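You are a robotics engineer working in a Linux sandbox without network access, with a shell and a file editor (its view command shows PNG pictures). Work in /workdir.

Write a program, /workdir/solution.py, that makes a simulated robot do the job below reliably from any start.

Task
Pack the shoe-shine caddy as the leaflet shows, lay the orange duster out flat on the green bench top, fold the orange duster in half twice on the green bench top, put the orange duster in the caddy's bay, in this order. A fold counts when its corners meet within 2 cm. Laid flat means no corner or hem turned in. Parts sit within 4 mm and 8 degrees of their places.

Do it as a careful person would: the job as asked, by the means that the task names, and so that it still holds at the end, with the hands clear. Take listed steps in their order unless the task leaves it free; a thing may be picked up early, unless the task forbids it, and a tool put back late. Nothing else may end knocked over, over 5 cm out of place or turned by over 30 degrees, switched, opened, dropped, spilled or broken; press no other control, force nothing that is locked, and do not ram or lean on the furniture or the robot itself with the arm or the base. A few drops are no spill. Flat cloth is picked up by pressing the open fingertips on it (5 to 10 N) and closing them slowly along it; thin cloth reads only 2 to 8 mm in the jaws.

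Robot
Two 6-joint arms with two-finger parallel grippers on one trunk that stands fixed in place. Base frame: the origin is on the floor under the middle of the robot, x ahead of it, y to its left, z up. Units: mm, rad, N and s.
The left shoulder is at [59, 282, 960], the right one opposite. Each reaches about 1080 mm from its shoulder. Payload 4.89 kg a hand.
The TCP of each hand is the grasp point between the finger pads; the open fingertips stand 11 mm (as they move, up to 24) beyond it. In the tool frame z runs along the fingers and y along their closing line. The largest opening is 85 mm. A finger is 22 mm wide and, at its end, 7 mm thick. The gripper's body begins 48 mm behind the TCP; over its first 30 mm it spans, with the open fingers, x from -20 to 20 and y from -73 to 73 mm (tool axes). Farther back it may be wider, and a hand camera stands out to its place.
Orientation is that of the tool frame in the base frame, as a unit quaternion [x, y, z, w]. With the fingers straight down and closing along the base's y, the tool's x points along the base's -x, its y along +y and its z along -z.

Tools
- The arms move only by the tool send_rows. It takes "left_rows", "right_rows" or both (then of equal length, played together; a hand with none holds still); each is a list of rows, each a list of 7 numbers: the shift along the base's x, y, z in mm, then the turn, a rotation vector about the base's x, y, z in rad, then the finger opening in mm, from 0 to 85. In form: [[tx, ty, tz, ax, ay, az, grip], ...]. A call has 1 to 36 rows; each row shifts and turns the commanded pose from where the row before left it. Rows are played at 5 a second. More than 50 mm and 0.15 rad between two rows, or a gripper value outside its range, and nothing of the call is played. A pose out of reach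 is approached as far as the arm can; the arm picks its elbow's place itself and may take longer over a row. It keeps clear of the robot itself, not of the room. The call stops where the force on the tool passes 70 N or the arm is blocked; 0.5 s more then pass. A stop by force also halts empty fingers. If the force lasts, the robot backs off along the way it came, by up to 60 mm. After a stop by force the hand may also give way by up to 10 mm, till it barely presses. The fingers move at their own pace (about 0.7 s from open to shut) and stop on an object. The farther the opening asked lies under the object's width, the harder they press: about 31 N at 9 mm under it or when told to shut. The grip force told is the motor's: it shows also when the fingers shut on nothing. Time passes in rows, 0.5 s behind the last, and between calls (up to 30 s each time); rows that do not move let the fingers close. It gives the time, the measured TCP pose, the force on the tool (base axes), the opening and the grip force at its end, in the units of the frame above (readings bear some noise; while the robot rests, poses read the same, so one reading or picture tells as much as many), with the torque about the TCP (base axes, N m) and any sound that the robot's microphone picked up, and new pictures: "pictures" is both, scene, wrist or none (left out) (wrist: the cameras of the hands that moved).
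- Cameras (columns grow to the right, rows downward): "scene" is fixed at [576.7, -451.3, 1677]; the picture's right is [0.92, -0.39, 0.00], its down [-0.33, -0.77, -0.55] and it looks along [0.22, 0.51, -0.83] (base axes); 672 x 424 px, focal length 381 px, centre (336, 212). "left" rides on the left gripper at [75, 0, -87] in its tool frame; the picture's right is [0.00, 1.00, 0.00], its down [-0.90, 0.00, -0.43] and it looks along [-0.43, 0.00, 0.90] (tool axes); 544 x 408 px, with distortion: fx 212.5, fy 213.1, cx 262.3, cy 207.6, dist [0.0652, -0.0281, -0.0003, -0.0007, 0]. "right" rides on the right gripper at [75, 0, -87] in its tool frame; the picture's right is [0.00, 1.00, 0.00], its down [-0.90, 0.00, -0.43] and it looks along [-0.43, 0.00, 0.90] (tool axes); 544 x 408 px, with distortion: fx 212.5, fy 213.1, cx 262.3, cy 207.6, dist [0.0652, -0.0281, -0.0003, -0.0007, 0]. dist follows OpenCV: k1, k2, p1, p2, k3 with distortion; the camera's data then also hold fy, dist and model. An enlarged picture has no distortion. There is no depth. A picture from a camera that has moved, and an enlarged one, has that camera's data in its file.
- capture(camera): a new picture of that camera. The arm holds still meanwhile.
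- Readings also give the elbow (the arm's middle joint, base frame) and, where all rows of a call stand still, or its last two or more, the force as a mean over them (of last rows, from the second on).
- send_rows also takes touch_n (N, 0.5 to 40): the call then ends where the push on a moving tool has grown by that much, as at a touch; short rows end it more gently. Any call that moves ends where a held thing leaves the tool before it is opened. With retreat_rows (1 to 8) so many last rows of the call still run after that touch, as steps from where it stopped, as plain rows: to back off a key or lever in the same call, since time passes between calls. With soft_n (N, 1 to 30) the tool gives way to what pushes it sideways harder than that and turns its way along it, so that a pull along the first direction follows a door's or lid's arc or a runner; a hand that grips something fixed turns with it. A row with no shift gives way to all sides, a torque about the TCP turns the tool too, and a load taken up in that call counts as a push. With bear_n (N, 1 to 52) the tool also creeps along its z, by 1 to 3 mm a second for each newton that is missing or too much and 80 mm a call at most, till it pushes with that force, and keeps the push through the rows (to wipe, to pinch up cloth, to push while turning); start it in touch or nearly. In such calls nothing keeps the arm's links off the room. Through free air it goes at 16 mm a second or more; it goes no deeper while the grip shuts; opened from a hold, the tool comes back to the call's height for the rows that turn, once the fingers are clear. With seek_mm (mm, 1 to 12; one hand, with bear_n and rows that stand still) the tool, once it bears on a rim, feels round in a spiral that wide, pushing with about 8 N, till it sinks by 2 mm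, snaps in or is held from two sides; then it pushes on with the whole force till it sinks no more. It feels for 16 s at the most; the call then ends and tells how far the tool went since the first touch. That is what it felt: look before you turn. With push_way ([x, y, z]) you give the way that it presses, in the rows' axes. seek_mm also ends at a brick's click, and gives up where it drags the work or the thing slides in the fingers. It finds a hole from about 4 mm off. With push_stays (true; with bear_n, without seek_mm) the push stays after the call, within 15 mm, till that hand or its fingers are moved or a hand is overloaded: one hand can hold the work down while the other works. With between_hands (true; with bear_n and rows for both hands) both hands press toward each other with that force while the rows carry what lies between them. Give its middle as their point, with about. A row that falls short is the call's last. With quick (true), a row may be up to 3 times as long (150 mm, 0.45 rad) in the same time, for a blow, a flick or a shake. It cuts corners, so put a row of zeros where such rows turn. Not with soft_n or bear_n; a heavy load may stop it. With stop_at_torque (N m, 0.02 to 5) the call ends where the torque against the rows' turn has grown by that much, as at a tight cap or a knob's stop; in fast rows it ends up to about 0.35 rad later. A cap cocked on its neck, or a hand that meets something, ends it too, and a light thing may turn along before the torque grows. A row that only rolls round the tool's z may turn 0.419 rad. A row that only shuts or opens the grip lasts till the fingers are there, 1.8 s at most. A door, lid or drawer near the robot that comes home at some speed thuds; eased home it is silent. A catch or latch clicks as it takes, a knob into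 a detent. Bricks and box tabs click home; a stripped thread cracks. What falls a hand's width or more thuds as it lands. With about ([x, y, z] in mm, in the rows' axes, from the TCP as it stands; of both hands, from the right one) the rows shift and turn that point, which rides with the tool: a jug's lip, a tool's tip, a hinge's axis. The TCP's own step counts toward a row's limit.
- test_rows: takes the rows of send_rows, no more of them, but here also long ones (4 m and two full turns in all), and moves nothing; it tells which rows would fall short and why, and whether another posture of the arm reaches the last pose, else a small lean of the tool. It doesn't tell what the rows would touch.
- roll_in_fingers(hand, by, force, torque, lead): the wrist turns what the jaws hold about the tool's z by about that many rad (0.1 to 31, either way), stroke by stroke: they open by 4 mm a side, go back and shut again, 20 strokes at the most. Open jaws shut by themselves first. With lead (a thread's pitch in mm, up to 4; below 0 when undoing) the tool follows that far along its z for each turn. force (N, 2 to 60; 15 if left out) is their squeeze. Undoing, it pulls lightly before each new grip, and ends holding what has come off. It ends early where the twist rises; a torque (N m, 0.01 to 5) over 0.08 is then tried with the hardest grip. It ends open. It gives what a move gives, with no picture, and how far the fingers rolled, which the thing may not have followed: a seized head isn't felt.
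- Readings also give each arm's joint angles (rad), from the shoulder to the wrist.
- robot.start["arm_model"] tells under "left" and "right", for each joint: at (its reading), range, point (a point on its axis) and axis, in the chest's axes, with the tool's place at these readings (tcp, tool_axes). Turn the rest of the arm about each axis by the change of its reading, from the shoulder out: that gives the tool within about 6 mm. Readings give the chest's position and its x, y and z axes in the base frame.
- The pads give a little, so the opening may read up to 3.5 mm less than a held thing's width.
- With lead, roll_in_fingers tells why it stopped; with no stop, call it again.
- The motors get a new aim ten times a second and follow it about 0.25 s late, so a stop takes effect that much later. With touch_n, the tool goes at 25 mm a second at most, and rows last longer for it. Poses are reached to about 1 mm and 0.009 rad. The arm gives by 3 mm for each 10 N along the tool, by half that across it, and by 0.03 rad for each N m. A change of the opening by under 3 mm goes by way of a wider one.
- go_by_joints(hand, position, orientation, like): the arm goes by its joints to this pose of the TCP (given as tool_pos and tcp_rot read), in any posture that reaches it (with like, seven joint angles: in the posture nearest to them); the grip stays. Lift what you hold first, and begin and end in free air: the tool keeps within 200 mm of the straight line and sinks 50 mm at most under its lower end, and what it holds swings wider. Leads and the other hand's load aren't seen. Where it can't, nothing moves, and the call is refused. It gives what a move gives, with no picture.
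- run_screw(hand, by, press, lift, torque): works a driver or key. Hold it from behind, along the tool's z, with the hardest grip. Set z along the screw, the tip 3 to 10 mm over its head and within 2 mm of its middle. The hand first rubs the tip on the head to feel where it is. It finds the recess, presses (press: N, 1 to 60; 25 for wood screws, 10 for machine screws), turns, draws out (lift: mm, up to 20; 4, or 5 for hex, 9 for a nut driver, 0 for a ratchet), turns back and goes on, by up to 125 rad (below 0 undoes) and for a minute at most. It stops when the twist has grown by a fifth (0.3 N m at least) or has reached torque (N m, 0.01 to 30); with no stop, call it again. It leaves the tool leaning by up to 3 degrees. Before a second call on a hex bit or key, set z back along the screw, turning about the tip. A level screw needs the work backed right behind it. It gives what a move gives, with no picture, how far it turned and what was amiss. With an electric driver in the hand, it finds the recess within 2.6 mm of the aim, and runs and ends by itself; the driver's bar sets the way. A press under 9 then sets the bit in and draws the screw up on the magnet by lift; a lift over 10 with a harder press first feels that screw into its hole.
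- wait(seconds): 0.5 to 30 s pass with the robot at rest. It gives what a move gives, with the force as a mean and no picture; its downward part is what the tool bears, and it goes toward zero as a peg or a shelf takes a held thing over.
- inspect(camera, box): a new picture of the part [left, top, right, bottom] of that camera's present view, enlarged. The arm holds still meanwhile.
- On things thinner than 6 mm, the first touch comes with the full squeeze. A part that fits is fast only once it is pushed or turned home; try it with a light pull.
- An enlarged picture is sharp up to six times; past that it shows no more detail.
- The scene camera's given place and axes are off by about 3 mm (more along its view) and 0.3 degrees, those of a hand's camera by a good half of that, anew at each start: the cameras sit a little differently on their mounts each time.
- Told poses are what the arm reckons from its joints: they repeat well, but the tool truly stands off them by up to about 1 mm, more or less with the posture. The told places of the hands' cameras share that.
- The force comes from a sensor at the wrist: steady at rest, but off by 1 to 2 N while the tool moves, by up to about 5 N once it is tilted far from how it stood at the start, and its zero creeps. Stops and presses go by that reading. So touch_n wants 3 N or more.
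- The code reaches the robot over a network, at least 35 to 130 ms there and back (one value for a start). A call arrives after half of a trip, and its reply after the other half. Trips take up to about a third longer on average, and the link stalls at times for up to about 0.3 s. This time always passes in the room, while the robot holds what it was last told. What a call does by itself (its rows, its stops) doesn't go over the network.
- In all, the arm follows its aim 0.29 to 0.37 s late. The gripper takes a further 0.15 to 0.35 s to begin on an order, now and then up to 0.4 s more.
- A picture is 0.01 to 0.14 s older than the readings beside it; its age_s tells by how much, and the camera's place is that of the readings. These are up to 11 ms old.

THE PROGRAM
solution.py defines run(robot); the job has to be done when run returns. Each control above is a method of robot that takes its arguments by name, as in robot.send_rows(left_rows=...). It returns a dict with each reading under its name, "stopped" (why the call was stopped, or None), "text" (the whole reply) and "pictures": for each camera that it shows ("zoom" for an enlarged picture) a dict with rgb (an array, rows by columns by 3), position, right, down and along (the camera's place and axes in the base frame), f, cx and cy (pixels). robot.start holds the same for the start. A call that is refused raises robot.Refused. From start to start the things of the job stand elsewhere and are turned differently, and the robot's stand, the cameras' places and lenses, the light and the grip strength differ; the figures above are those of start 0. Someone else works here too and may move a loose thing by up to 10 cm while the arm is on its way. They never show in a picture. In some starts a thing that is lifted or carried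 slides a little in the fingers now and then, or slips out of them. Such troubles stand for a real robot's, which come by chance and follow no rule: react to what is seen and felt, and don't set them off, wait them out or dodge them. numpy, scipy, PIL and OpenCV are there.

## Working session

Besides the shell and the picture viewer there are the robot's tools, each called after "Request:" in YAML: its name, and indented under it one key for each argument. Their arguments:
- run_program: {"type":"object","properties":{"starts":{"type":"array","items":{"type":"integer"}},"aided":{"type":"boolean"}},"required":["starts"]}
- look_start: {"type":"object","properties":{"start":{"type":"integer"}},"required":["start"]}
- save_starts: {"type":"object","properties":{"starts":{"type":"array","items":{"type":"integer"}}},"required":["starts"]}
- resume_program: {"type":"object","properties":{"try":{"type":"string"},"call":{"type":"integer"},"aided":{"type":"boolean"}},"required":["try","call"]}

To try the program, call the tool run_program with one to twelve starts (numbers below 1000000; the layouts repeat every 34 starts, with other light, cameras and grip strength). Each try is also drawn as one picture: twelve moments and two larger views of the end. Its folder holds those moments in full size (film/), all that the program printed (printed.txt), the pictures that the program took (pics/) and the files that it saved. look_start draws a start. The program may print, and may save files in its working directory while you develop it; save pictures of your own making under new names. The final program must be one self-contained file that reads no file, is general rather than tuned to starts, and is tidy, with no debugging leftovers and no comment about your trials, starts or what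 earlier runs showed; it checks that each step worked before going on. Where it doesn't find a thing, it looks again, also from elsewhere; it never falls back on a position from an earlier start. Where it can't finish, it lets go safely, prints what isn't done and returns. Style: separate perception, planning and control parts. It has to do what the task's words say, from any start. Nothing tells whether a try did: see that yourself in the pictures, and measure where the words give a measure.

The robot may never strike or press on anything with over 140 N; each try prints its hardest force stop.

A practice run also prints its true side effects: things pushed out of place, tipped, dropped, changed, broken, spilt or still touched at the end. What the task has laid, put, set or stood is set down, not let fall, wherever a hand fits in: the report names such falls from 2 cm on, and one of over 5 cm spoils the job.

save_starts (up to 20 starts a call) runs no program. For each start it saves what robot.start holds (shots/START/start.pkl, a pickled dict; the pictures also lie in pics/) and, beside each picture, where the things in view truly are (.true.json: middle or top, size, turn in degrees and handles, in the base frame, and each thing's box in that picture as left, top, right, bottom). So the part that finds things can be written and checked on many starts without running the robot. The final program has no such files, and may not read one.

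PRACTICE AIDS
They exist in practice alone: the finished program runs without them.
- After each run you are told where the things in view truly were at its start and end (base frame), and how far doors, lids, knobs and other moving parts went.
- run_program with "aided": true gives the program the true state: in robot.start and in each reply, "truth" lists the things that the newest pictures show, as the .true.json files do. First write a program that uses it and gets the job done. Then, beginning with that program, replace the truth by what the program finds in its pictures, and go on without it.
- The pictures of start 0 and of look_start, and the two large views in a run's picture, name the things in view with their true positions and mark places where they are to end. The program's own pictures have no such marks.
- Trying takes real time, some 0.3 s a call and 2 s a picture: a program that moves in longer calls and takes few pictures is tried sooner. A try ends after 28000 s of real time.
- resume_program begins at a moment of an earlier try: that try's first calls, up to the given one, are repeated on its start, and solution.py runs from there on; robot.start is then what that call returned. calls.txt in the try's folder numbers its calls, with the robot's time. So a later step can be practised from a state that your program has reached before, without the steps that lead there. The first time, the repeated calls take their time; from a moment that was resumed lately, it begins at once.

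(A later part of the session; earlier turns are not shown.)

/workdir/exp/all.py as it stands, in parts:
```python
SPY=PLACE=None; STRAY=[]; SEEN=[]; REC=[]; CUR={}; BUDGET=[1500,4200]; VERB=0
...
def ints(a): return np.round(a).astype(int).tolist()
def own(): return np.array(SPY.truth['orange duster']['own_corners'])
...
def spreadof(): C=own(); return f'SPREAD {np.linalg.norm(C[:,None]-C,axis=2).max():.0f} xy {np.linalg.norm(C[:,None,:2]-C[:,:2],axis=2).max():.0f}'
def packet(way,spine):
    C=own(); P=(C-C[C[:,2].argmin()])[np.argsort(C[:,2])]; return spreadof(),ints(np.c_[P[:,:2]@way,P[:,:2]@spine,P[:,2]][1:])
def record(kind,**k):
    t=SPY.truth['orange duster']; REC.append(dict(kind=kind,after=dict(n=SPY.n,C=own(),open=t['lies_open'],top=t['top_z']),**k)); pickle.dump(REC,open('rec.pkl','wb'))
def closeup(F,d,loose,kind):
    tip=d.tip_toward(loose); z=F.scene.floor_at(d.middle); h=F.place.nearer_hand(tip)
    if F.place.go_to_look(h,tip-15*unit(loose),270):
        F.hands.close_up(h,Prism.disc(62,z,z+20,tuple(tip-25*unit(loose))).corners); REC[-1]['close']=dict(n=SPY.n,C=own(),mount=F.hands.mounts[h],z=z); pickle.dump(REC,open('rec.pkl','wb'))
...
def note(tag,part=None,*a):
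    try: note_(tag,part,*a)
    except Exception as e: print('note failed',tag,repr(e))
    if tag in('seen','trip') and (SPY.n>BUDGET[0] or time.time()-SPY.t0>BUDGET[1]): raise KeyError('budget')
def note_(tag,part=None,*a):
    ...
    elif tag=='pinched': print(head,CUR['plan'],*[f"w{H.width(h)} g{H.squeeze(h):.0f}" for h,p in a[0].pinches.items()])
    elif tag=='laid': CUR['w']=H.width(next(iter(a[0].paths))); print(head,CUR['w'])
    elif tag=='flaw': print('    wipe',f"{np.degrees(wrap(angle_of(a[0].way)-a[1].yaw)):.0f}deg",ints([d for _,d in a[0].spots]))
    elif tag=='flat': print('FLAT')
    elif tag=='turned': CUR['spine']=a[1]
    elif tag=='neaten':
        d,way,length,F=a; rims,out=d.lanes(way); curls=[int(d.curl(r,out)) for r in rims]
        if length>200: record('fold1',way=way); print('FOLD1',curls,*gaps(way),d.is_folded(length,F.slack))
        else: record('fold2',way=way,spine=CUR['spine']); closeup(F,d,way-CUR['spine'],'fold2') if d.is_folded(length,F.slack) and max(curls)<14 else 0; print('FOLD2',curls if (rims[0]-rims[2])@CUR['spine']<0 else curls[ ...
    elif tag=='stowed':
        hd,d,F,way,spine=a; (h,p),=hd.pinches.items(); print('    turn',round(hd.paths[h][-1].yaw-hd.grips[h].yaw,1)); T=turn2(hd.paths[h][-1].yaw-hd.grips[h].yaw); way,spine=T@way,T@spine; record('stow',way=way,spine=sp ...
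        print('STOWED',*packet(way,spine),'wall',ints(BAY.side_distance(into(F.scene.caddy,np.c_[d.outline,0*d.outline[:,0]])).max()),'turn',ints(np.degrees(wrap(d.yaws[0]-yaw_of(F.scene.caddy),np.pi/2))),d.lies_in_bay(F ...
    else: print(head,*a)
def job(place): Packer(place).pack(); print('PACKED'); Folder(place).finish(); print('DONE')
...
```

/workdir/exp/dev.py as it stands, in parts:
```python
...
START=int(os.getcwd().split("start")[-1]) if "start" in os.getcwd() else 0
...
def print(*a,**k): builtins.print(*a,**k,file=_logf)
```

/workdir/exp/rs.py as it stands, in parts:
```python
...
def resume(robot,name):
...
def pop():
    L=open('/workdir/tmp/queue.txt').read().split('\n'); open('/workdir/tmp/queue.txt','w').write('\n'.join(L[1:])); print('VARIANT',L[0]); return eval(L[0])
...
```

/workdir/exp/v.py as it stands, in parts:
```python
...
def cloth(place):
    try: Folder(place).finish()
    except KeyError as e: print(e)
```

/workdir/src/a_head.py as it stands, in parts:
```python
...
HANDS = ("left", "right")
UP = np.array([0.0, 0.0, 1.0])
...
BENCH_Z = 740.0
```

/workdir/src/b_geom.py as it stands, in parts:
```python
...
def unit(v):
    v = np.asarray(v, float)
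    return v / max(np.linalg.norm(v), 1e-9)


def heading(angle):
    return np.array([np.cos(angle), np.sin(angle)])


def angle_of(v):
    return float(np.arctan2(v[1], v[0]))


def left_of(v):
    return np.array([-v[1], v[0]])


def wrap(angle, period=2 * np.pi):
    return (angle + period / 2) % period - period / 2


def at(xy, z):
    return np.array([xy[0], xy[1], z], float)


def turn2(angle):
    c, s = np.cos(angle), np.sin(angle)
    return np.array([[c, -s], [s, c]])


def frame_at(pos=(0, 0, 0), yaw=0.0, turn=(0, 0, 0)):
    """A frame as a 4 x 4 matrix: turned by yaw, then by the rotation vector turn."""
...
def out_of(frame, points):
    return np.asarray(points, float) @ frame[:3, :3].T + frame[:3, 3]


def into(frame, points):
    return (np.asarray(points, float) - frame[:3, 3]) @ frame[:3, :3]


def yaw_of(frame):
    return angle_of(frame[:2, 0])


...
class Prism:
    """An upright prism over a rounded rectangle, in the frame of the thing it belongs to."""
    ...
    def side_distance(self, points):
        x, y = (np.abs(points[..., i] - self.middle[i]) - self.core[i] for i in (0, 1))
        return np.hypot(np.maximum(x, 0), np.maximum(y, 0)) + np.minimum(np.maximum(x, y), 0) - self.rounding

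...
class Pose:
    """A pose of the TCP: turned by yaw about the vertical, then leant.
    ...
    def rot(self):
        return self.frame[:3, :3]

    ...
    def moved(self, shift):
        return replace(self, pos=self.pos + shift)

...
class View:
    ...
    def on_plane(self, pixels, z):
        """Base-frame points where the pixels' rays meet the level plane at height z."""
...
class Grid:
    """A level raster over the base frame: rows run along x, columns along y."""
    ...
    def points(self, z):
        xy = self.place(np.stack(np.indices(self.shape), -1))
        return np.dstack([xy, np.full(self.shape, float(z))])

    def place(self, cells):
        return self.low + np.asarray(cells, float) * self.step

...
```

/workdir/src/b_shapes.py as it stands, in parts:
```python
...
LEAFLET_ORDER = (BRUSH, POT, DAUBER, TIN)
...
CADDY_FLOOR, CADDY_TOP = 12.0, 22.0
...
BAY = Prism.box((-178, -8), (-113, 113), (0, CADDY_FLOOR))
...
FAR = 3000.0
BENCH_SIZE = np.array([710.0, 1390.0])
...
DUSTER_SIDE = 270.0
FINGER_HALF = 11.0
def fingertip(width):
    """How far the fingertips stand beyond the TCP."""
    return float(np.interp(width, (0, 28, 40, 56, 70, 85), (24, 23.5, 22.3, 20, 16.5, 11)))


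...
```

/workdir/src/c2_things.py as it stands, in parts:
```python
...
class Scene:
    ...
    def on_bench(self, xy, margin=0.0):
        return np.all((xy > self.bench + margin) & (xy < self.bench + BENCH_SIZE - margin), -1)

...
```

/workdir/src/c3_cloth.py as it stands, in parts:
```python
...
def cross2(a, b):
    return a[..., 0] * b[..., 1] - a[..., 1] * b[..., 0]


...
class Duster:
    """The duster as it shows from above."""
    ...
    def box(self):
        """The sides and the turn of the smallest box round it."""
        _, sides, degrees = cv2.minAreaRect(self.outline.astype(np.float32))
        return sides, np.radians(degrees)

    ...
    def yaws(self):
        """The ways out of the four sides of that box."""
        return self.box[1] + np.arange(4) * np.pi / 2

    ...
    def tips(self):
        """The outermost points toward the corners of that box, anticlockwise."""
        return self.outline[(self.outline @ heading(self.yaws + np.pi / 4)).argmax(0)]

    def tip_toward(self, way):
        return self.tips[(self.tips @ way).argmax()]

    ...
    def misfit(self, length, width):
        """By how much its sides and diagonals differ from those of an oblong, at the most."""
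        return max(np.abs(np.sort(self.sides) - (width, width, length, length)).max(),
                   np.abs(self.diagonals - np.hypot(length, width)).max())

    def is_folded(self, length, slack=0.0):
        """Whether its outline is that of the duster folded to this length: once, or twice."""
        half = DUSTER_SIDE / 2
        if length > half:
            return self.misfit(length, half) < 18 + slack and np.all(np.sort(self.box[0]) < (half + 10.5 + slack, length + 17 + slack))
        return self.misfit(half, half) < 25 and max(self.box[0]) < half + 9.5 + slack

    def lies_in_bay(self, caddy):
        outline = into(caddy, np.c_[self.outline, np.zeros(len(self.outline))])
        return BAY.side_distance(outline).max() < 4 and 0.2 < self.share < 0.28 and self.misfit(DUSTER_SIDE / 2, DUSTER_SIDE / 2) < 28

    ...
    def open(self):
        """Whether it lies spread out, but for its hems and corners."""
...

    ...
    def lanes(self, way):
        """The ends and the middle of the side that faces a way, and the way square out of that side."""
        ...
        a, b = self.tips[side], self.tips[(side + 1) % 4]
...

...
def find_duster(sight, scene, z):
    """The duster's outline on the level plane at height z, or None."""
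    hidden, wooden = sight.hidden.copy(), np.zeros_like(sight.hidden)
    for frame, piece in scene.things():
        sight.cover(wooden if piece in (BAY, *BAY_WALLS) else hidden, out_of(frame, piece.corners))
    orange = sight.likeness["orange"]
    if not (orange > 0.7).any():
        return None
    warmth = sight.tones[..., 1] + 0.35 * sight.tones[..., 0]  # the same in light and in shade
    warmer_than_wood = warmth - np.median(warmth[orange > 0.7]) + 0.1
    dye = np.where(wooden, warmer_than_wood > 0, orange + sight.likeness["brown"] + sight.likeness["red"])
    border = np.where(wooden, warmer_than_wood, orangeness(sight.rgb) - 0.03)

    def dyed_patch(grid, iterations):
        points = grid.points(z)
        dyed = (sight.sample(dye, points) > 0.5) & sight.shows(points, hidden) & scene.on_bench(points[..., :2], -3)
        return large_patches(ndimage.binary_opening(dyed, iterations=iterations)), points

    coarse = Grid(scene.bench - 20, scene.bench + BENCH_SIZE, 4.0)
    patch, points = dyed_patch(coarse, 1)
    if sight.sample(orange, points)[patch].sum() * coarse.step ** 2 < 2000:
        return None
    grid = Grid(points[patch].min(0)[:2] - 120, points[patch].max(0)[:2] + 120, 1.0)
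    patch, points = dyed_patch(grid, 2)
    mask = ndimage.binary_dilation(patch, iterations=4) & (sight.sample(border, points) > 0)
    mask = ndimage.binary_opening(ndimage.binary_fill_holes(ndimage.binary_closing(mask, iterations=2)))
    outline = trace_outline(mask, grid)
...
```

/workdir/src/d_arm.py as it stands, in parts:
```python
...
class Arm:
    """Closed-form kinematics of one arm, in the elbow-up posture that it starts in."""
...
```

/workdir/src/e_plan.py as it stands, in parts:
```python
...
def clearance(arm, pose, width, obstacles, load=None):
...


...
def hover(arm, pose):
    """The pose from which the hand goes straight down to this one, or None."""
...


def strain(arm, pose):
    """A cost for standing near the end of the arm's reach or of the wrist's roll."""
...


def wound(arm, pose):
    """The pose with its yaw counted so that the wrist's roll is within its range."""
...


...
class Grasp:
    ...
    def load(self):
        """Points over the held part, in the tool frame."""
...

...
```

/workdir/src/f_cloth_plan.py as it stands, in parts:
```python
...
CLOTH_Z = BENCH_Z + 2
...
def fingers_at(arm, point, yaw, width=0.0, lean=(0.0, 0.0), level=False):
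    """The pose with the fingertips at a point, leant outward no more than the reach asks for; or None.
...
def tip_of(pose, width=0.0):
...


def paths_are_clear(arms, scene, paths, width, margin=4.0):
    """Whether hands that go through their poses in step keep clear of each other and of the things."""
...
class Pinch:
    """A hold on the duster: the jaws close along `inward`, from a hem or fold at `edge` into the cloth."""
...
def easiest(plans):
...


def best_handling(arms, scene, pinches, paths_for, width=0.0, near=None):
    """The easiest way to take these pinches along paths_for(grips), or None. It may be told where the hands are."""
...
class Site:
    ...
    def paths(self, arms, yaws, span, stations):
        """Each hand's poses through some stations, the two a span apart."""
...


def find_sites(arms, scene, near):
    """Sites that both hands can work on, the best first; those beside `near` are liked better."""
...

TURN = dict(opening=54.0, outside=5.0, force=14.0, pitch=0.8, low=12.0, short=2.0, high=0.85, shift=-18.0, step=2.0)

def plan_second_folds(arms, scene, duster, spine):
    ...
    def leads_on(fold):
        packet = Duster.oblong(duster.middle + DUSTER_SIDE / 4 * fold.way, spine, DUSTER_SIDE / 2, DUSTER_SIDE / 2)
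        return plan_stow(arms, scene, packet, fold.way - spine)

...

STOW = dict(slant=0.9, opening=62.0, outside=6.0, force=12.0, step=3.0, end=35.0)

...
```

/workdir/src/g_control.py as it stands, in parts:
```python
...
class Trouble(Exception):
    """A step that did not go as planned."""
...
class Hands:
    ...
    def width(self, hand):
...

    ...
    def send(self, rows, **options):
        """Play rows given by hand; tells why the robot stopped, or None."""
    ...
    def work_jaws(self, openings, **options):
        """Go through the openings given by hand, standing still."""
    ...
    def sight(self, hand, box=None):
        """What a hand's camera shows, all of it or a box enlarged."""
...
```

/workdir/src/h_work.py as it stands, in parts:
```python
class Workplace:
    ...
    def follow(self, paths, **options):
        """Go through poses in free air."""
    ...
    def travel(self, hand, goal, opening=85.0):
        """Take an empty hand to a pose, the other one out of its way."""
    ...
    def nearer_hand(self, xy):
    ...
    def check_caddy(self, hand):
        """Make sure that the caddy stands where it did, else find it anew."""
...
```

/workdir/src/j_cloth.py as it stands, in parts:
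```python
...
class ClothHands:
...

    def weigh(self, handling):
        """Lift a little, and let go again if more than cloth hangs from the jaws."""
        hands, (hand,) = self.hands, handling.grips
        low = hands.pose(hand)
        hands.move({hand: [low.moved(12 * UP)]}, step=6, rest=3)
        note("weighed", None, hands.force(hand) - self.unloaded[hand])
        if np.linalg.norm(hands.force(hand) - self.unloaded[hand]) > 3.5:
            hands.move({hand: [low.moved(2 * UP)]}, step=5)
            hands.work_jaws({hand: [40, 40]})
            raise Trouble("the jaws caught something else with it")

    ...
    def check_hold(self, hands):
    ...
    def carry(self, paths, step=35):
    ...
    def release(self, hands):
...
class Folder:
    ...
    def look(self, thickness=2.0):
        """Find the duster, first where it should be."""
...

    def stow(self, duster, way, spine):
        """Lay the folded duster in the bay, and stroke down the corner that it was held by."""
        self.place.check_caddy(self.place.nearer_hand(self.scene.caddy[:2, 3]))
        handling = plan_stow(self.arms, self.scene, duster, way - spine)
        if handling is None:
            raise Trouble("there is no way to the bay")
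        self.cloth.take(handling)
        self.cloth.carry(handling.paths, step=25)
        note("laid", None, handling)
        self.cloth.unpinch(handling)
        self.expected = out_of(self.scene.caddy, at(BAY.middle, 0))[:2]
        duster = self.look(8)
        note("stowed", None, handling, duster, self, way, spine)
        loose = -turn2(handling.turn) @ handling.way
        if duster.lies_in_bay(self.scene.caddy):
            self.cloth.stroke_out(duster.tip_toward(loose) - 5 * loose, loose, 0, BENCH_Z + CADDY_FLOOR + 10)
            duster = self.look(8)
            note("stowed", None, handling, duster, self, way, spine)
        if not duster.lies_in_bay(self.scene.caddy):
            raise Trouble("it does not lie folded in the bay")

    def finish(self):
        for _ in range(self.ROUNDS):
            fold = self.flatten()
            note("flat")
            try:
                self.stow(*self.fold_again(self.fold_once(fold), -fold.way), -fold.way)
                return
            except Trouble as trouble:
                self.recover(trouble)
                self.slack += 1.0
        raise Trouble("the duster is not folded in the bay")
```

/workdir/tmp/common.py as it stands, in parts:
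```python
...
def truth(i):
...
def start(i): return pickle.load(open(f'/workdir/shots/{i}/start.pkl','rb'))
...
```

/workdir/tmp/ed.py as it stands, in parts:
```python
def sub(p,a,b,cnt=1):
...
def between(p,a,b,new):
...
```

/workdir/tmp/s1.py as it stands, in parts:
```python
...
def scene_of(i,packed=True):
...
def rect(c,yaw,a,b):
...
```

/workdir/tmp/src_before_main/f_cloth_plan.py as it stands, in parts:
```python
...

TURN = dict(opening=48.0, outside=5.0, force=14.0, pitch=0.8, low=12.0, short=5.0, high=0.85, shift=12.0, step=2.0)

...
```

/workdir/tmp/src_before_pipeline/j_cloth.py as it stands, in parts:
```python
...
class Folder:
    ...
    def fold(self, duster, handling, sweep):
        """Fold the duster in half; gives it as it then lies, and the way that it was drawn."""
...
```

View /workdir/tmp/a.png

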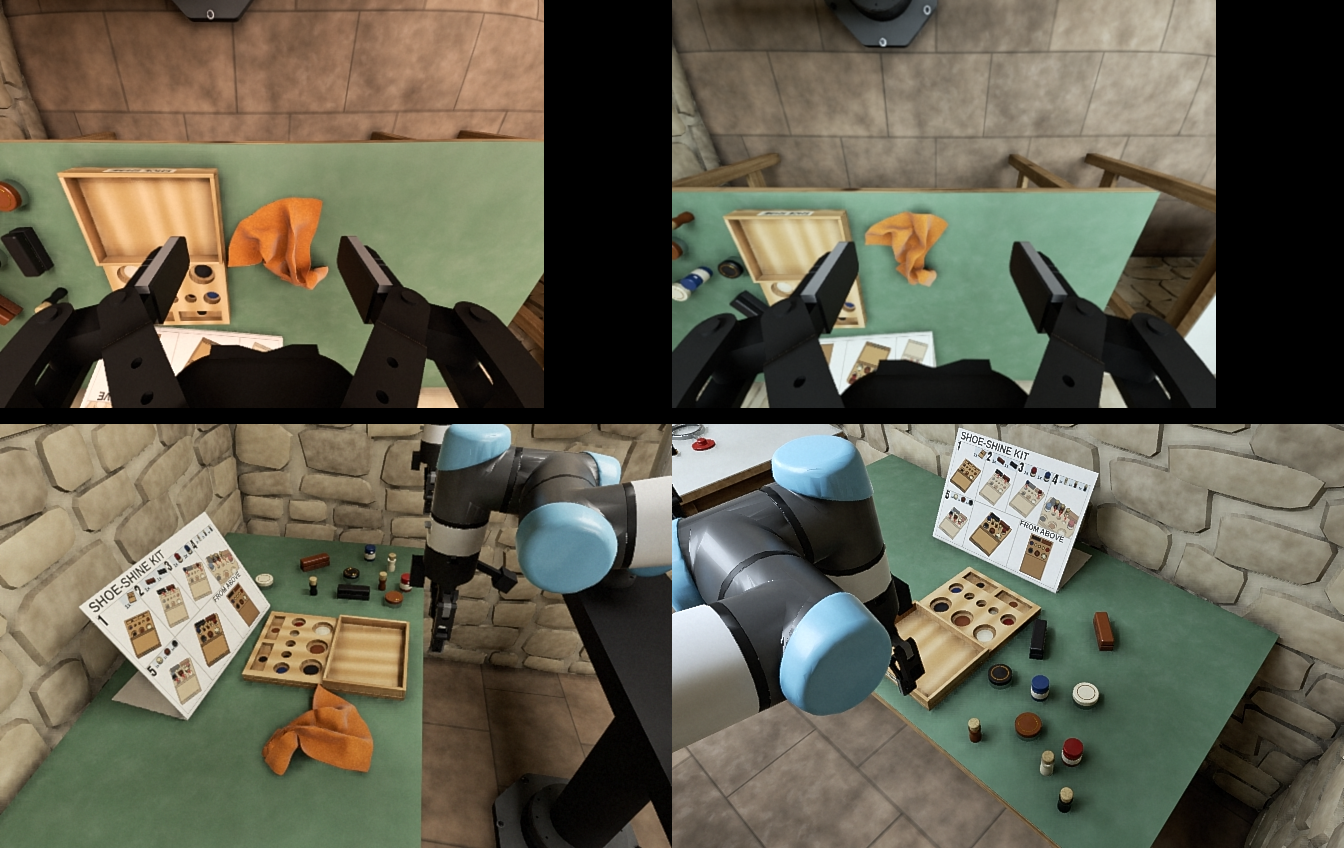

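```bash
cd /workdir; rm -rf tmp/src_before_scoop; cp -r src tmp/src_before_scoop; cd tmp; python3 - <<'E'
from ed import *
P='src/f_cloth_plan.py'
sub(P,'TURN = dict(opening=54.0, outside=5.0, force=14.0, pitch=0.8, low=12.0, short=2.0, high=0.85, shift=-18.0, step=2.0)','TURN = dict(opening=48.0, outside=5.0, force=14.0, pitch=0.8, low=12.0, short=5.0, high=0.85, shift=12.0, step=2.0)')
sub(P,'        return plan_stow(arms, scene, packet, fold.way - spine)','        return plan_push(arms, scene, packet, fold.way, spine)')
between(P,'STOW = dict(',None,'''GRIP_DEPTH = 36.0  # how far in from its tip the fingers take a corner that overhangs the bench
OVERHANG = 42.0
STOW = dict(slant=0.9, lean=0.8)


@dataclass(frozen=True, eq=False)
class Scoop:
    """A flat hold on a corner that overhangs the bench: one finger goes under it, the other comes down on it."""
    hand: str
    point: np.ndarray  # where the lower fingertip stays as the jaws shut
    yaw: float
    lean: np.ndarray

    WIDE = 80.0

    def pose(self, width, back=0.0, height=0.0):
        pose = Pose(at(self.point - back * unit(self.lean), BENCH_Z + 8 + height), self.yaw, self.lean)
        return pose.moved(-pose.rot @ (-np.sign(pose.rot[2, 1]) * width / 2, 0, fingertip(width))[1::-1] + (fingertip(width),))

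    @property
    def approach(self):
        """The open hand's poses: above, beside and beneath the corner, and lifting it."""
        deep = -25 - GRIP_DEPTH / np.tan(np.linalg.norm(self.lean))
        return [self.pose(self.WIDE, back, height) for back, height in ((55, 50), (55, deep), (0, deep), (0, 0))]


def plan_scoops(arms, scene, tip, inward):
    """The flat holds on a corner that are within reach, the best first."""
    slab = (frame_at(at(scene.bench, BENCH_Z)), Prism.box((0, FAR), (-FAR, FAR), (-FAR, 0)))
    depth = min((scene.bench[0] - 4 - FINGER_HALF * abs(inward[1]) - tip[0]) / max(inward[0], 0.1), GRIP_DEPTH)
    for aslant, lean, hand, side in itertools.product((0, -0.3, 0.3), (1.15, 1.3, 1.0), HANDS, (1, -1)):
        way = turn2(aslant) @ inward
        yaw = wound(arms[hand], Pose(at(tip - 200 * way, 0), angle_of(way) + side * np.pi / 2)).yaw
        scoop = Scoop(hand, tip + depth * inward, yaw, lean * way)
        if (depth > 0.75 * GRIP_DEPTH and all(clearance(arms[hand], pose, scoop.WIDE, [slab]) > 1 and strain(arms[hand], pose) < 3
                                               for pose in scoop.approach)
                and paths_are_clear(arms, scene, {hand: scoop.approach}, scoop.WIDE, 15)):
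            yield scoop


def plan_stow(arms, scene, duster, loose):
    """Take the folded duster where its four corners meet and overhang the bench, on the side `loose`.
    Gives that hold, and the poses that carry it to the bay and draw it out there, square to the walls; or None."""
    middle, tip = duster.tips.mean(0), duster.tip_toward(loose)
    inward = unit(middle - tip)
    hanging = 2 * (middle - tip) @ inward - GRIP_DEPTH

    def path(scoop, turn, low):
        end = out_of(scene.caddy, at(BAY.middle, 0))[:2] + turn2(turn) @ (scoop.point - middle)
        draw = [at(end + STOW["slant"] * min(height - low, hanging) * turn2(turn) @ inward, BENCH_Z + CADDY_FLOOR + height)
                for height in (hanging + 75, hanging + 9, hanging / 2, low)]
        lift = [at(scoop.point + ahead * hanging * inward, BENCH_Z + z) for ahead, z in ((0.05, 40), (0.5, hanging), (0.6, hanging + 90))]
        lean = STOW["lean"] * unit(scoop.lean)
        return [fingers_at(arms[scoop.hand], point, scoop.yaw + share * turn, lean=turn2(share * turn) @ lean)
                for point, share in zip([*lift, (lift[-1] + draw[0]) / 2, *draw], (0, 0, 0, 0.5, 1, 1, 1, 1))]

    turns = sorted(wrap(yaw_of(scene.caddy) + np.arange(4) * np.pi / 2 - angle_of(duster.tips[1] - duster.tips[0])), key=abs)
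    plans = ((scoop, path(scoop, turn, low)) for scoop in plan_scoops(arms, scene, tip, inward) for low in (20, 34) for turn in turns)
    return next(((scoop, poses) for scoop, poses in plans if paths_are_clear(arms, scene, {scoop.hand: poses}, 27)
                 and max(strain(arms[scoop.hand], pose) for pose in poses) < 3), None)


def plan_push(arms, scene, duster, way, spine):
    """Open fingers behind its spine push the folded duster till its loose corner overhangs the bench's front edge,
    at a spot from which it can be stowed; or None."""
    middle, tip = duster.tips.mean(0), duster.tip_toward(way - spine)
    (_, rim, _), behind = duster.lanes(spine)
    pinch = Pinch(rim + (FINGER_HALF + 14) * behind, left_of(behind), Scoop.WIDE, Scoop.WIDE / 2)

    def askew(turn, shift):
        """How far from between the fingers the push has to bear, for the duster to follow them."""
        slips = wrap(angle_of(shift) - angle_of(-behind) - np.array([0, turn]))
        twist = 0.15 * DUSTER_SIDE ** 2 / 4 * turn / np.linalg.norm(shift)
        return (np.abs(DUSTER_SIDE / 4 * np.sin(slips) + twist) / np.maximum(np.cos(slips), 0.01)).max()

    def handling(hand, turn, shift):
        def path(grip):
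            for share, back, height in [(share, 0, 0) for share in np.linspace(0, 1, 7)] + [(1, 15, 0), (1, 20, 50)]:
                point = middle + share * shift + turn2(share * turn) @ (rim + (FINGER_HALF + back) * behind - middle)
                yield fingers_at(arms[hand], at(point, CLOTH_Z + height), grip.yaw + share * turn, pinch.opening, level=True)

        return best_handling(arms, scene, {hand: pinch}, lambda grips: {hand: list(path(grips[hand]))})

    goals = []
    for lead, aside in itertools.product((0.5, 0.25, 0.0), np.arange(-150, 151, 25)):
        turn = wrap(np.sign(cross2(behind, way)) * lead - angle_of(behind))
        shift = np.array([scene.bench[0] - OVERHANG - (middle + turn2(turn) @ (tip - middle))[0], aside])
        goals.append((askew(turn, shift) - 20 * lead, turn, shift))
    for _, turn, shift in sorted(goals, key=lambda goal: goal[0]):
        pushed = Duster(middle + shift + (duster.outline - middle) @ turn2(turn).T)
        if (askew(turn, shift) < 38 and scene.on_bench(pushed.outline + (OVERHANG + 60, 0), 30).all()
                and plan_stow(arms, scene, pushed, turn2(turn) @ (way - spine))
                and (push := easiest(handling(hand, turn, shift) for hand in HANDS))):
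            return push
    return None
''')
sub(P,'''        return pose.moved(-pose.rot @ (-np.sign(pose.rot[2, 1]) * width / 2, 0, fingertip(width))[1::-1] + (fingertip(width),))''','''        return pose.moved(pose.rot @ (0, np.sign(pose.rot[2, 1]) * width / 2, -fingertip(width)))''')
J='src/j_cloth.py'
sub(J,'''    def weigh(self, handling):''','''    def push(self, handling):
        """Set the open fingers down beside the cloth, just clear of the bench, and lead them along their path."""
        ((hand, grip),) = handling.grips.items()
        self.place.travel(hand, hover(self.arms[hand], grip), handling.pinches[hand].opening)
        self.place.follow({hand: [grip.moved(25 * UP)]})
        self.place.follow({hand: [grip]}, step=8, touch_n=6)
        self.place.follow(handling.paths, step=12, rest=1)

    def scoop_up(self, scoop):
        """Slip a finger under the overhanging corner, and bring the other one down on it."""
        hands, hand = self.hands, scoop.hand
        above, beside, *beneath = scoop.approach
        self.place.travel(hand, above, scoop.WIDE)
        self.place.follow({hand: [beside]}, step=25, rest=1)
        self.place.follow({hand: beneath}, step=10, touch_n=8)
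        widths = np.linspace(scoop.WIDE, 8, 10)
        rows = [[*scoop.pose(b).pos - scoop.pose(a).pos, 0, 0, 0, b] for a, b in zip(widths, widths[1:])]
        hands.send({hand: np.array(rows)})
        hands.work_jaws({hand: [0]})
        note("scooped", None, scoop)
        self.check_hold([hand])

    def weigh(self, handling):''')
between(J,'    def stow(self, duster, way, spine):','    def finish(self):','''    def push_to_edge(self, duster, way, spine):
        """Push the folded duster till its loose corner overhangs the bench; gives the plan that stows it from there."""
        for _ in range(3):
            push = plan_push(self.arms, self.scene, duster, way, spine)
            if push is None:
                break
            self.cloth.push(push)
            way, spine = turn2(push.turn) @ way, turn2(push.turn) @ spine
            (path,) = push.paths.values()
            self.expected = tip_of(path[-1])[:2] - 100 * spine
            duster = self.look(6)
            note("pushed", None, duster, way, spine, push)
            if duster.misfit(DUSTER_SIDE / 2, DUSTER_SIDE / 2) > 25:
                raise Trouble("it has come unfolded")
            if plan := plan_stow(self.arms, self.scene, duster, way - spine):
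                return plan
        raise Trouble("there is no way to the bay")

    def stow(self, duster, way, spine):
        """Take the folded duster off the bench's edge, and lay it in the bay."""
        self.place.check_caddy(self.place.nearer_hand(self.scene.caddy[:2, 3]))
        scoop, path = self.push_to_edge(duster, way, spine)
        self.cloth.scoop_up(scoop)
        self.cloth.carry({scoop.hand: path}, step=25)
        note("drawn", None, scoop)
        self.cloth.release([scoop.hand])
        self.expected = out_of(self.scene.caddy, at(BAY.middle, 0))[:2]
        duster = self.look(8)
        note("stowed", None, scoop, path, duster, self)
        if not duster.lies_in_bay(self.scene.caddy):
            raise Trouble("it does not lie folded in the bay")

''')
C='src/c3_cloth.py'
sub(C,'''    hidden, wooden = sight.hidden.copy(), np.zeros_like(sight.hidden)
''','''    pixels = np.moveaxis(np.indices(sight.hidden.shape)[::-1], 0, -1)
    hidden, wooden = sight.hidden.copy(), np.uint8(~scene.on_bench(sight.on_plane(pixels, BENCH_Z)[..., :2], 8))
''')
sub(C,'scene.on_bench(points[..., :2], -3)','scene.on_bench(points[..., :2], -70)')
sub(C,'coarse = Grid(scene.bench - 20,','coarse = Grid(scene.bench - 70,')
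A='exp/all.py'
between(A,"    elif tag=='stowed':","    else: print(head,*a)","""    elif tag=='pushed':
        d,way,spine,push=a; CUR['way'],CUR['spine']=way,spine; tip=d.tip_toward(way-spine); b=PLACE.scene.bench[0]
        print('PUSHED',*packet(way,spine),list(push.paths)[0][0],f'turn {push.turn:.2f} over {b-tip[0]:.0f} true',ints(b-own()[:,0]),'z',ints(own()[:,2]-741),f'yawerr {wrap(d.yaws[0]-angle_of(way),np.pi/2):.2f}')
    elif tag=='scooped':
        s=a[0]; print('SCOOPED',spreadof(),s.hand[0],f'w{H.width(s.hand)} lean {np.linalg.norm(s.lean):.2f} psi {angle_of(s.lean):.2f} depth',ints((s.point-own()[:,:2])@unit(s.lean)))
    elif tag=='drawn': print('    drawn',spreadof(),H.width(a[0].hand))
    elif tag=='stowed':
        s,path,d,F=a; T=turn2(path[-1].yaw-s.yaw); way,spine=T@CUR['way'],T@CUR['spine']; record('stow',way=way,spine=spine)
        print('STOWED',*packet(way,spine),f'turn {path[-1].yaw-s.yaw:.1f} low {tip_of(path[-1])[2]-752:.0f} wall',ints(BAY.side_distance(into(F.scene.caddy,np.c_[d.outline,0*d.outline[:,0]])).max()),'skew',ints(np.degrees(wrap(d.yaws[0]-yaw_of(F.scene.caddy),np.pi/2))),d.lies_in_bay(F.scene.caddy))
""")
sub(A," closeup(F,d,way-CUR['spine'],'fold2') if d.is_folded(length,F.slack) and max(curls)<14 else 0;","")
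E
cat > site3.py <<'E'
from s1 import *
for i in map(int,sys.argv[1:]):
    sc=scene_of(i); s=start(i); arms={h:Arm(s,h) for h in HANDS}; t0=time.time()
    near=out_of(sc.caddy,(-30,290,0))[:2]; site=next(find_sites(arms,sc,near)); out=f"{i} {(sc.bench+BENCH_SIZE/2).astype(int)} site {site.middle.astype(int)} {site.yaw}"; t0=time.time()
    sp=heading(site.yaw); way=left_of(sp); d=rect(site.middle-67*sp+67*way,site.yaw,138,138); p=plan_push(arms,sc,d,way,sp)
    if p:
        (h,path),=p.paths.items(); T=turn2(p.turn); c=tip_of(path[6],80)[:2]-80*T@sp; out+=f" push {h} turn {p.turn:.2f} to {c.astype(int)} by {(c-d.middle).astype(int)} lean {max(np.linalg.norm(q.lean) for q in path):.2f}"
        k=plan_stow(arms,sc,rect(c,site.yaw+p.turn,138,138),T@(way-sp))
        if k: q,path=k; out+=f" scoop {q.hand} psi {angle_of(q.lean):.2f} lean {np.linalg.norm(q.lean):.2f} turn {path[-1].yaw-q.yaw:.1f} low {tip_of(path[-1])[2]-752:.0f} lean {np.linalg.norm(path[-1].lean):.2f}"
    print(out,f'{time.time()-t0:.1f}s',flush=True)
E
python3 site3.py $(seq 0 19)
```

```text
0 [980 200] site [ 835 -260] 0.25 push right turn 0.00 to [ 666 -236] by [-86 -25] lean 0.00 scoop left psi -0.54 lean 1.15 turn -0.2 low 34 lean 0.80 0.3s
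1 [630   0] site [560 340] -0.25 push left turn 0.25 to [302 446] by [-209   25] lean 0.00 scoop left psi -1.09 lean 1.15 turn 0.0 low 34 lean 0.80 0.5s
2 [930 100] site [810 365] -0.5 push left turn 0.50 to [602 530] by [-181   75] lean 0.00 scoop left psi -0.79 lean 1.15 turn -3.1 low 21 lean 0.28 0.3s
3 [780  50] site [635 315] -0.25 push left turn 0.25 to [452 421] by [-134   25] lean 0.00 scoop left psi -1.09 lean 1.15 turn -3.1 low 21 lean 0.57 0.8s
4 [730 100] site [585 365] -0.25 push left turn 0.25 to [402 471] by [-134   25] lean 0.00 scoop left psi -0.79 lean 1.15 turn 0.0 low 34 lean 0.80 0.3s
5 [880  50] site [760 315] -0.5 push left turn 0.50 to [552 480] by [-181   75] lean 0.00 scoop left psi -0.79 lean 1.15 turn 0.0 low 34 lean 0.80 0.3s
6 [580 150] site [510 365] 0.0 push left turn 0.00 to [252 532] by [-191  100] lean 0.00 scoop left psi -0.79 lean 1.15 turn -1.6 low 34 lean 0.80 2.4s
7 [830  50] site [710 315] -0.5 push left turn 0.50 to [502 480] by [-181   75] lean 0.00 scoop left psi -0.79 lean 1.15 turn -3.1 low 20 lean 0.40 0.3s
8 [930 200] site [ 785 -260] 0.25 push right turn 0.00 to [ 616 -236] by [-86 -25] lean 0.00 scoop left psi -0.54 lean 1.15 turn -0.2 low 34 lean 0.80 0.4s
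9 [630 100] site [560 365] -0.25 push left turn 0.25 to [302 471] by [-209   25] lean 0.00 scoop left psi -1.09 lean 1.15 turn 0.0 low 34 lean 0.80 0.9s
10 [830 100] site [710 365] -0.5 push left turn 0.50 to [502 530] by [-181   75] lean 0.00 scoop left psi -0.79 lean 1.15 turn -3.1 low 20 lean 0.50 0.3s
11 [980   0] site [835 240] -0.25 push left turn 0.25 to [652 346] by [-134   25] lean 0.00 scoop left psi -0.79 lean 1.15 turn 0.0 low 34 lean 0.80 0.3s
12 [580 150] site [ 560 -335] 0.25 1.3s
13 [930 150] site [810 390] -0.5 push left turn 0.50 to [602 555] by [-181   75] lean 0.00 scoop left psi -0.79 lean 1.15 turn 0.0 low 34 lean 0.80 0.4s
14 [880 100] site [760 365] -0.5 push left turn 0.50 to [552 530] by [-181   75] lean 0.00 scoop left psi -0.79 lean 1.15 turn 0.0 low 34 lean 0.80 0.4s
15 [930  50] site [810 315] -0.5 push left turn 0.50 to [602 480] by [-181   75] lean 0.00 scoop left psi -0.79 lean 1.15 turn 0.0 low 34 lean 0.80 0.3s
16 [780  50] site [635 315] -0.25 push left turn 0.25 to [452 421] by [-134   25] lean 0.00 scoop left psi -1.09 lean 1.15 turn -3.1 low 21 lean 0.57 0.8s
17 [780 150] site [660 415] -0.5 push left turn 0.50 to [452 580] by [-181   75] lean 0.00 scoop left psi -0.79 lean 1.15 turn 0.0 low 34 lean 0.80 0.3s
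18 [930 100] site [810 365] -0.5 push left turn 0.50 to [602 530] by [-181   75] lean 0.00 scoop left psi -0.79 lean 1.15 turn -3.1 low 21 lean 0.28 0.3s
19 [830 100] site [710 365] -0.5 push left turn 0.50 to [502 530] by [-181   75] lean 0.00 scoop left psi -0.79 lean 1.15 turn -3.1 low 20 lean 0.50 0.3s
```

```bash
cd /workdir/tmp; python3 - <<'E'
from ed import *
P='src/f_cloth_plan.py'
sub(P,'for low in (20, 34) for turn in turns)','for turn in turns for low in (22, 28, 34))')
sub(P,'goals.append((askew(turn, shift) - 20 * lead, turn, shift))','goals.append((max(askew(turn, shift), 20) - 30 * lead + abs(aside) / 50, turn, shift))')
E
python3 site3.py 0 1 2 3 4 5 6 7 8 9 11 17; cd ..; cat > exp/r3.py <<'E'
def again(robot,run):
    name=f'{run}_start{START}'; F=resume(robot,name); SPY.extra=[]
    H=pickle.load(open(f'/workdir/runs/{name}/hist.pkl','rb'))
    c=[t for *_,r in H for t in r.get('truth',[]) if t['name']=='shoe-shine caddy'][0]
    F.scene.caddy=frame_at((*c['centre'][:2],740),np.radians(c['yaw']+90)); SPY.truth[c['name']]=c; F.scene.bench=F.scene.bench-[3,0]
    for p,hole in zip(F.scene.parts,[h for k in LEAFLET_ORDER for h in k.holes]): p.packed=True; p.hole=hole
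    return F,name
def experiment(robot):
    V=pop(); F,name=again(robot,V.get('run','098')); STOW.update(V); globals().update({k:v for k,v in V.items() if k.isupper()})
    r=[x for x in pickle.load(open(f'/workdir/runs/{name}/rec.pkl','rb')) if x['kind']=='fold2'][V.get('k',-1)]
    F.expected=r['after']['C'][:,:2].mean(0)-67*r['way']+67*r['spine']; d=F.look(8); print(*packet(r['way'],r['spine']))
    F.place.check_caddy=lambda hand:None
    F.stow(d,r['way'],r['spine'])
E
echo "dict()" > tmp/queue.txt; ./mk.sh exp/all.py exp/rs.py exp/r3.py; sed -n '98,104p' runs/098_start205/calls.txt | cut -c1-100; python3 -c "
import pickle
for r in pickle.load(open('runs/098_start205/rec.pkl','rb')): print(r['kind'],r['after']['n'],r['way'])"
```

```text
0 [980 200] site [ 835 -260] 0.25 push right turn 0.25 to [ 676 -236] by [-76 -25] lean 0.00 scoop left psi -0.29 lean 1.15 turn -0.5 low 34 lean 0.80 0.2s
1 [630   0] site [560 340] -0.25 push left turn 0.25 to [302 446] by [-209   25] lean 0.00 scoop left psi -1.09 lean 1.15 turn 0.0 low 34 lean 0.80 0.7s
2 [930 100] site [810 365] -0.5 push left turn 0.75 to [616 505] by [-166   50] lean 0.00 scoop left psi -0.54 lean 1.15 turn -0.2 low 34 lean 0.80 0.2s
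3 [780  50] site [635 315] -0.25 push left turn 0.50 to [466 421] by [-119   25] lean 0.00 scoop left psi -0.84 lean 1.15 turn -0.2 low 34 lean 0.80 0.2s
4 [730 100] site [585 365] -0.25 push left turn 0.50 to [416 471] by [-119   25] lean 0.00 scoop left psi -0.84 lean 1.15 turn -0.2 low 34 lean 0.80 0.2s
5 [880  50] site [760 315] -0.5 push left turn 0.75 to [566 455] by [-166   50] lean 0.00 scoop left psi -0.54 lean 1.15 turn -0.2 low 34 lean 0.80 0.2s
6 [580 150] site [510 365] 0.0 push left turn 0.00 to [252 532] by [-191  100] lean 0.00 scoop left psi -0.79 lean 1.15 turn -1.6 low 34 lean 0.80 2.6s
7 [830  50] site [710 315] -0.5 push left turn 0.75 to [516 455] by [-166   50] lean 0.00 scoop left psi -0.84 lean 1.15 turn -0.2 low 34 lean 0.80 0.7s
8 [930 200] site [ 785 -260] 0.25 push right turn 0.25 to [ 626 -236] by [-76 -25] lean 0.00 scoop left psi -0.29 lean 1.15 turn -0.5 low 34 lean 0.80 0.4s
9 [630 100] site [560 365] -0.25 push left turn 0.25 to [302 471] by [-209   25] lean 0.00 scoop left psi -1.09 lean 1.15 turn 0.0 low 34 lean 0.80 1.8s
11 [980   0] site [835 240] -0.25 push left turn 0.50 to [666 346] by [-119   25] lean 0.00 scoop left psi -0.54 lean 1.15 turn -0.2 low 34 lean 0.80 0.2s
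17 [780 150] site [660 415] -0.5 push left turn 0.75 to [466 555] by [-166   49] lean 0.00 scoop left psi -0.54 lean 1.15 turn -0.2 low 34 lean 0.80 0.2s
DUPLICATE {'run'}
built
98 240.2 s send_rows
99 241.5 s send_rows
100 245.2 s send_rows
101 245.3 s inspect
102 247.1 s send_rows
103 250.0 s send_rows
104 250.0 s inspect
fold1 90 [-0.9669388   0.25500854]
fold2 101 [0.25354053 0.96732476]
stow 121 [-0.00913563  0.99995827]
fold1 222 [-0.97442551  0.22471075]
fold1 231 [-0.97442551  0.22471075]
fold1 240 [-0.97442551  0.22471075]
```

Request:
resume_program:
  try: "098_start205"
  call: 101
  aided: true

```text
start 205: the program ran to its end; ended at 262 s after 7 calls; force stops 0; side effects: none; picture: runs/106_start205/film.png
truly, at the start (base frame, mm): black wax tin middle [677.0, -275.0, 753.0], turned 169.0 degrees; brown wax tin middle [339.0, -584.0, 753.0], turned 58.0 degrees; cream wax tin middle [659.0, -384.0, 753.0], turned 124.0 degrees; black dauber middle [540.0, -263.0, 768.0], turned -1.0 degrees; brown dauber middle [447.0, -262.0, 768.0], turned -107.0 degrees; cream dauber middle [614.0, -275.0, 768.0], turned 22.0 degrees; blue cream pot middle [555.0, -454.0, 763.0], turned -143.0 degrees; red cream pot middle [333.0, -419.0, 763.0], turned -132.0 degrees; black buffing brush middle [359.0, -297.0, 758.0], turned 46.0 degrees; brown buffing brush middle [423.0, -402.0, 758.0], turned 7.0 degrees; orange duster middle [448.0, 146.0, 758.0], its own corners [[555.0, 169.0, 784.0], [494.0, 78.0, 742.0], [459.0, 98.0, 761.0], [400.0, 259.0, 747.0]], 30% lying open; green bench top top [630.0, 0.0, 740.0], turned -90.0 degrees; caddy's bay top [402.0, -110.0, 752.0], turned -90.0 degrees; shoe-shine caddy middle [495.0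, -110.0, 758.0], turned -90.0 degrees; leaflet middle [841.0, -80.0, 873.0], turned -87.0 degrees
truly, at the end (base frame, mm): black wax tin middle [677.0, -275.0, 753.0], turned 169.0 degrees; brown wax tin middle [339.0, -584.0, 753.0], turned 58.0 degrees; cream wax tin middle [659.0, -384.0, 753.0], turned 124.0 degrees; black dauber middle [540.0, -263.0, 768.0], turned -1.0 degrees; brown dauber middle [447.0, -262.0, 768.0], turned -107.0 degrees; cream dauber middle [614.0, -275.0, 768.0], turned 22.0 degrees; blue cream pot middle [555.0, -454.0, 763.0], turned -143.0 degrees; red cream pot middle [333.0, -419.0, 763.0], turned -132.0 degrees; black buffing brush middle [359.0, -297.0, 758.0], turned 46.0 degrees; brown buffing brush middle [423.0, -402.0, 758.0], turned 7.0 degrees; orange duster middle [299.0, 451.0, 739.0], its own corners [[245.0, 512.0, 720.0], [246.0, 520.0, 722.0], [246.0, 518.0, 719.0], [246.0, 519.0, 716.0]], 25% lying open; green bench top top [630.0, 0.0, 740.0], turned -90.0 degrees; caddy's bay top [402.0, -110.0, 752.0], turned -90.0 degrees
```

```bash
cd /workdir; cat runs/106_start205/dev.txt; python3 tmp/tr.py 106_start205 1 30
```

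```text
VARIANT dict()
[1 245 r2] seen  0.26/0.27 [135, 135, 132, 133, 190, 189] box [139, 141] top 760.0 
SPREAD 9 xy 8 [[-2, 3, 1], [-1, 4, 2], [-8, 2, 3]]
[7 262 r26] seen  0.23/0.25 [121, 130, 134, 123, 179, 180] box [139, 134] top 756.0 
PUSHED SPREAD 8 xy 8 [[-1, 0, 3], [-7, -1, 4], [1, 0, 6]] l turn 0.26 over 25 true [27, 26, 26, 26] z [-21, -19, -22, -25] yawerr -0.05
GAVE UP there is no way to the bay
real 26.909701824188232
1 inspect {} {} None [[459.0, 500.0, 746.0], [463.0, 506.0, 745.0], [461.0, 505.0, 744.0], [459.0, 508.0, 743.0]]
2 send_rows {'l': (10, array([  79.,  -26., -253.]), np.float64(80.0))} {} None l [593.1, 396.9, 819.4] F[-0.9, -0.5, 1.2] w80.3 [[459.0, 500.0, 746.0], [463.0, 506.0, 745.0], [461.0, 505.0, 744.0], [459.0, 508.0, 743.0]]
3 send_rows {'l': (1, array([ -0.,  -0., -40.]), np.float64(80.0))} {} None l [592.5, 396.0, 779.9] F[0.6, -0.1, 1.5] w80.3 [[459.0, 500.0, 746.0], [463.0, 506.0, 745.0], [461.0, 505.0, 744.0], [459.0, 508.0, 743.0]]
4 send_rows {'l': (4, array([  0.,   1., -25.]), np.float64(80.0))} {'touch_n': 6} None l [593.3, 396.7, 754.9] F[-0.4, -0.6, 0.6] w80.3 [[459.0, 500.0, 746.0], [463.0, 506.0, 745.0], [461.0, 505.0, 744.0], [459.0, 508.0, 743.0]]
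5 send_rows {'l': (28, array([-199.,   49.,   50.]), np.float64(80.0))} {} None l [394.1, 444.7, 804.8] F[-0.2, -0.1, 0.1] w80.3 [[245.0, 512.0, 720.0], [246.0, 520.0, 722.0], [246.0, 518.0, 719.0], [246.0, 519.0, 716.0]]
6 send_rows {'l': (10, array([-92.,   1., 267.]), np.float64(85.0))} {} None l [301.6, 446.2, 1072.4] F[-0.1, -0.6, 0.0] w85.0 [[245.0, 512.0, 720.0], [246.0, 520.0, 722.0], [246.0, 518.0, 719.0], [246.0, 519.0, 716.0]]
7 inspect {} {} None [[245.0, 512.0, 720.0], [246.0, 520.0, 722.0], [246.0, 518.0, 719.0], [246.0, 519.0, 716.0]]
```

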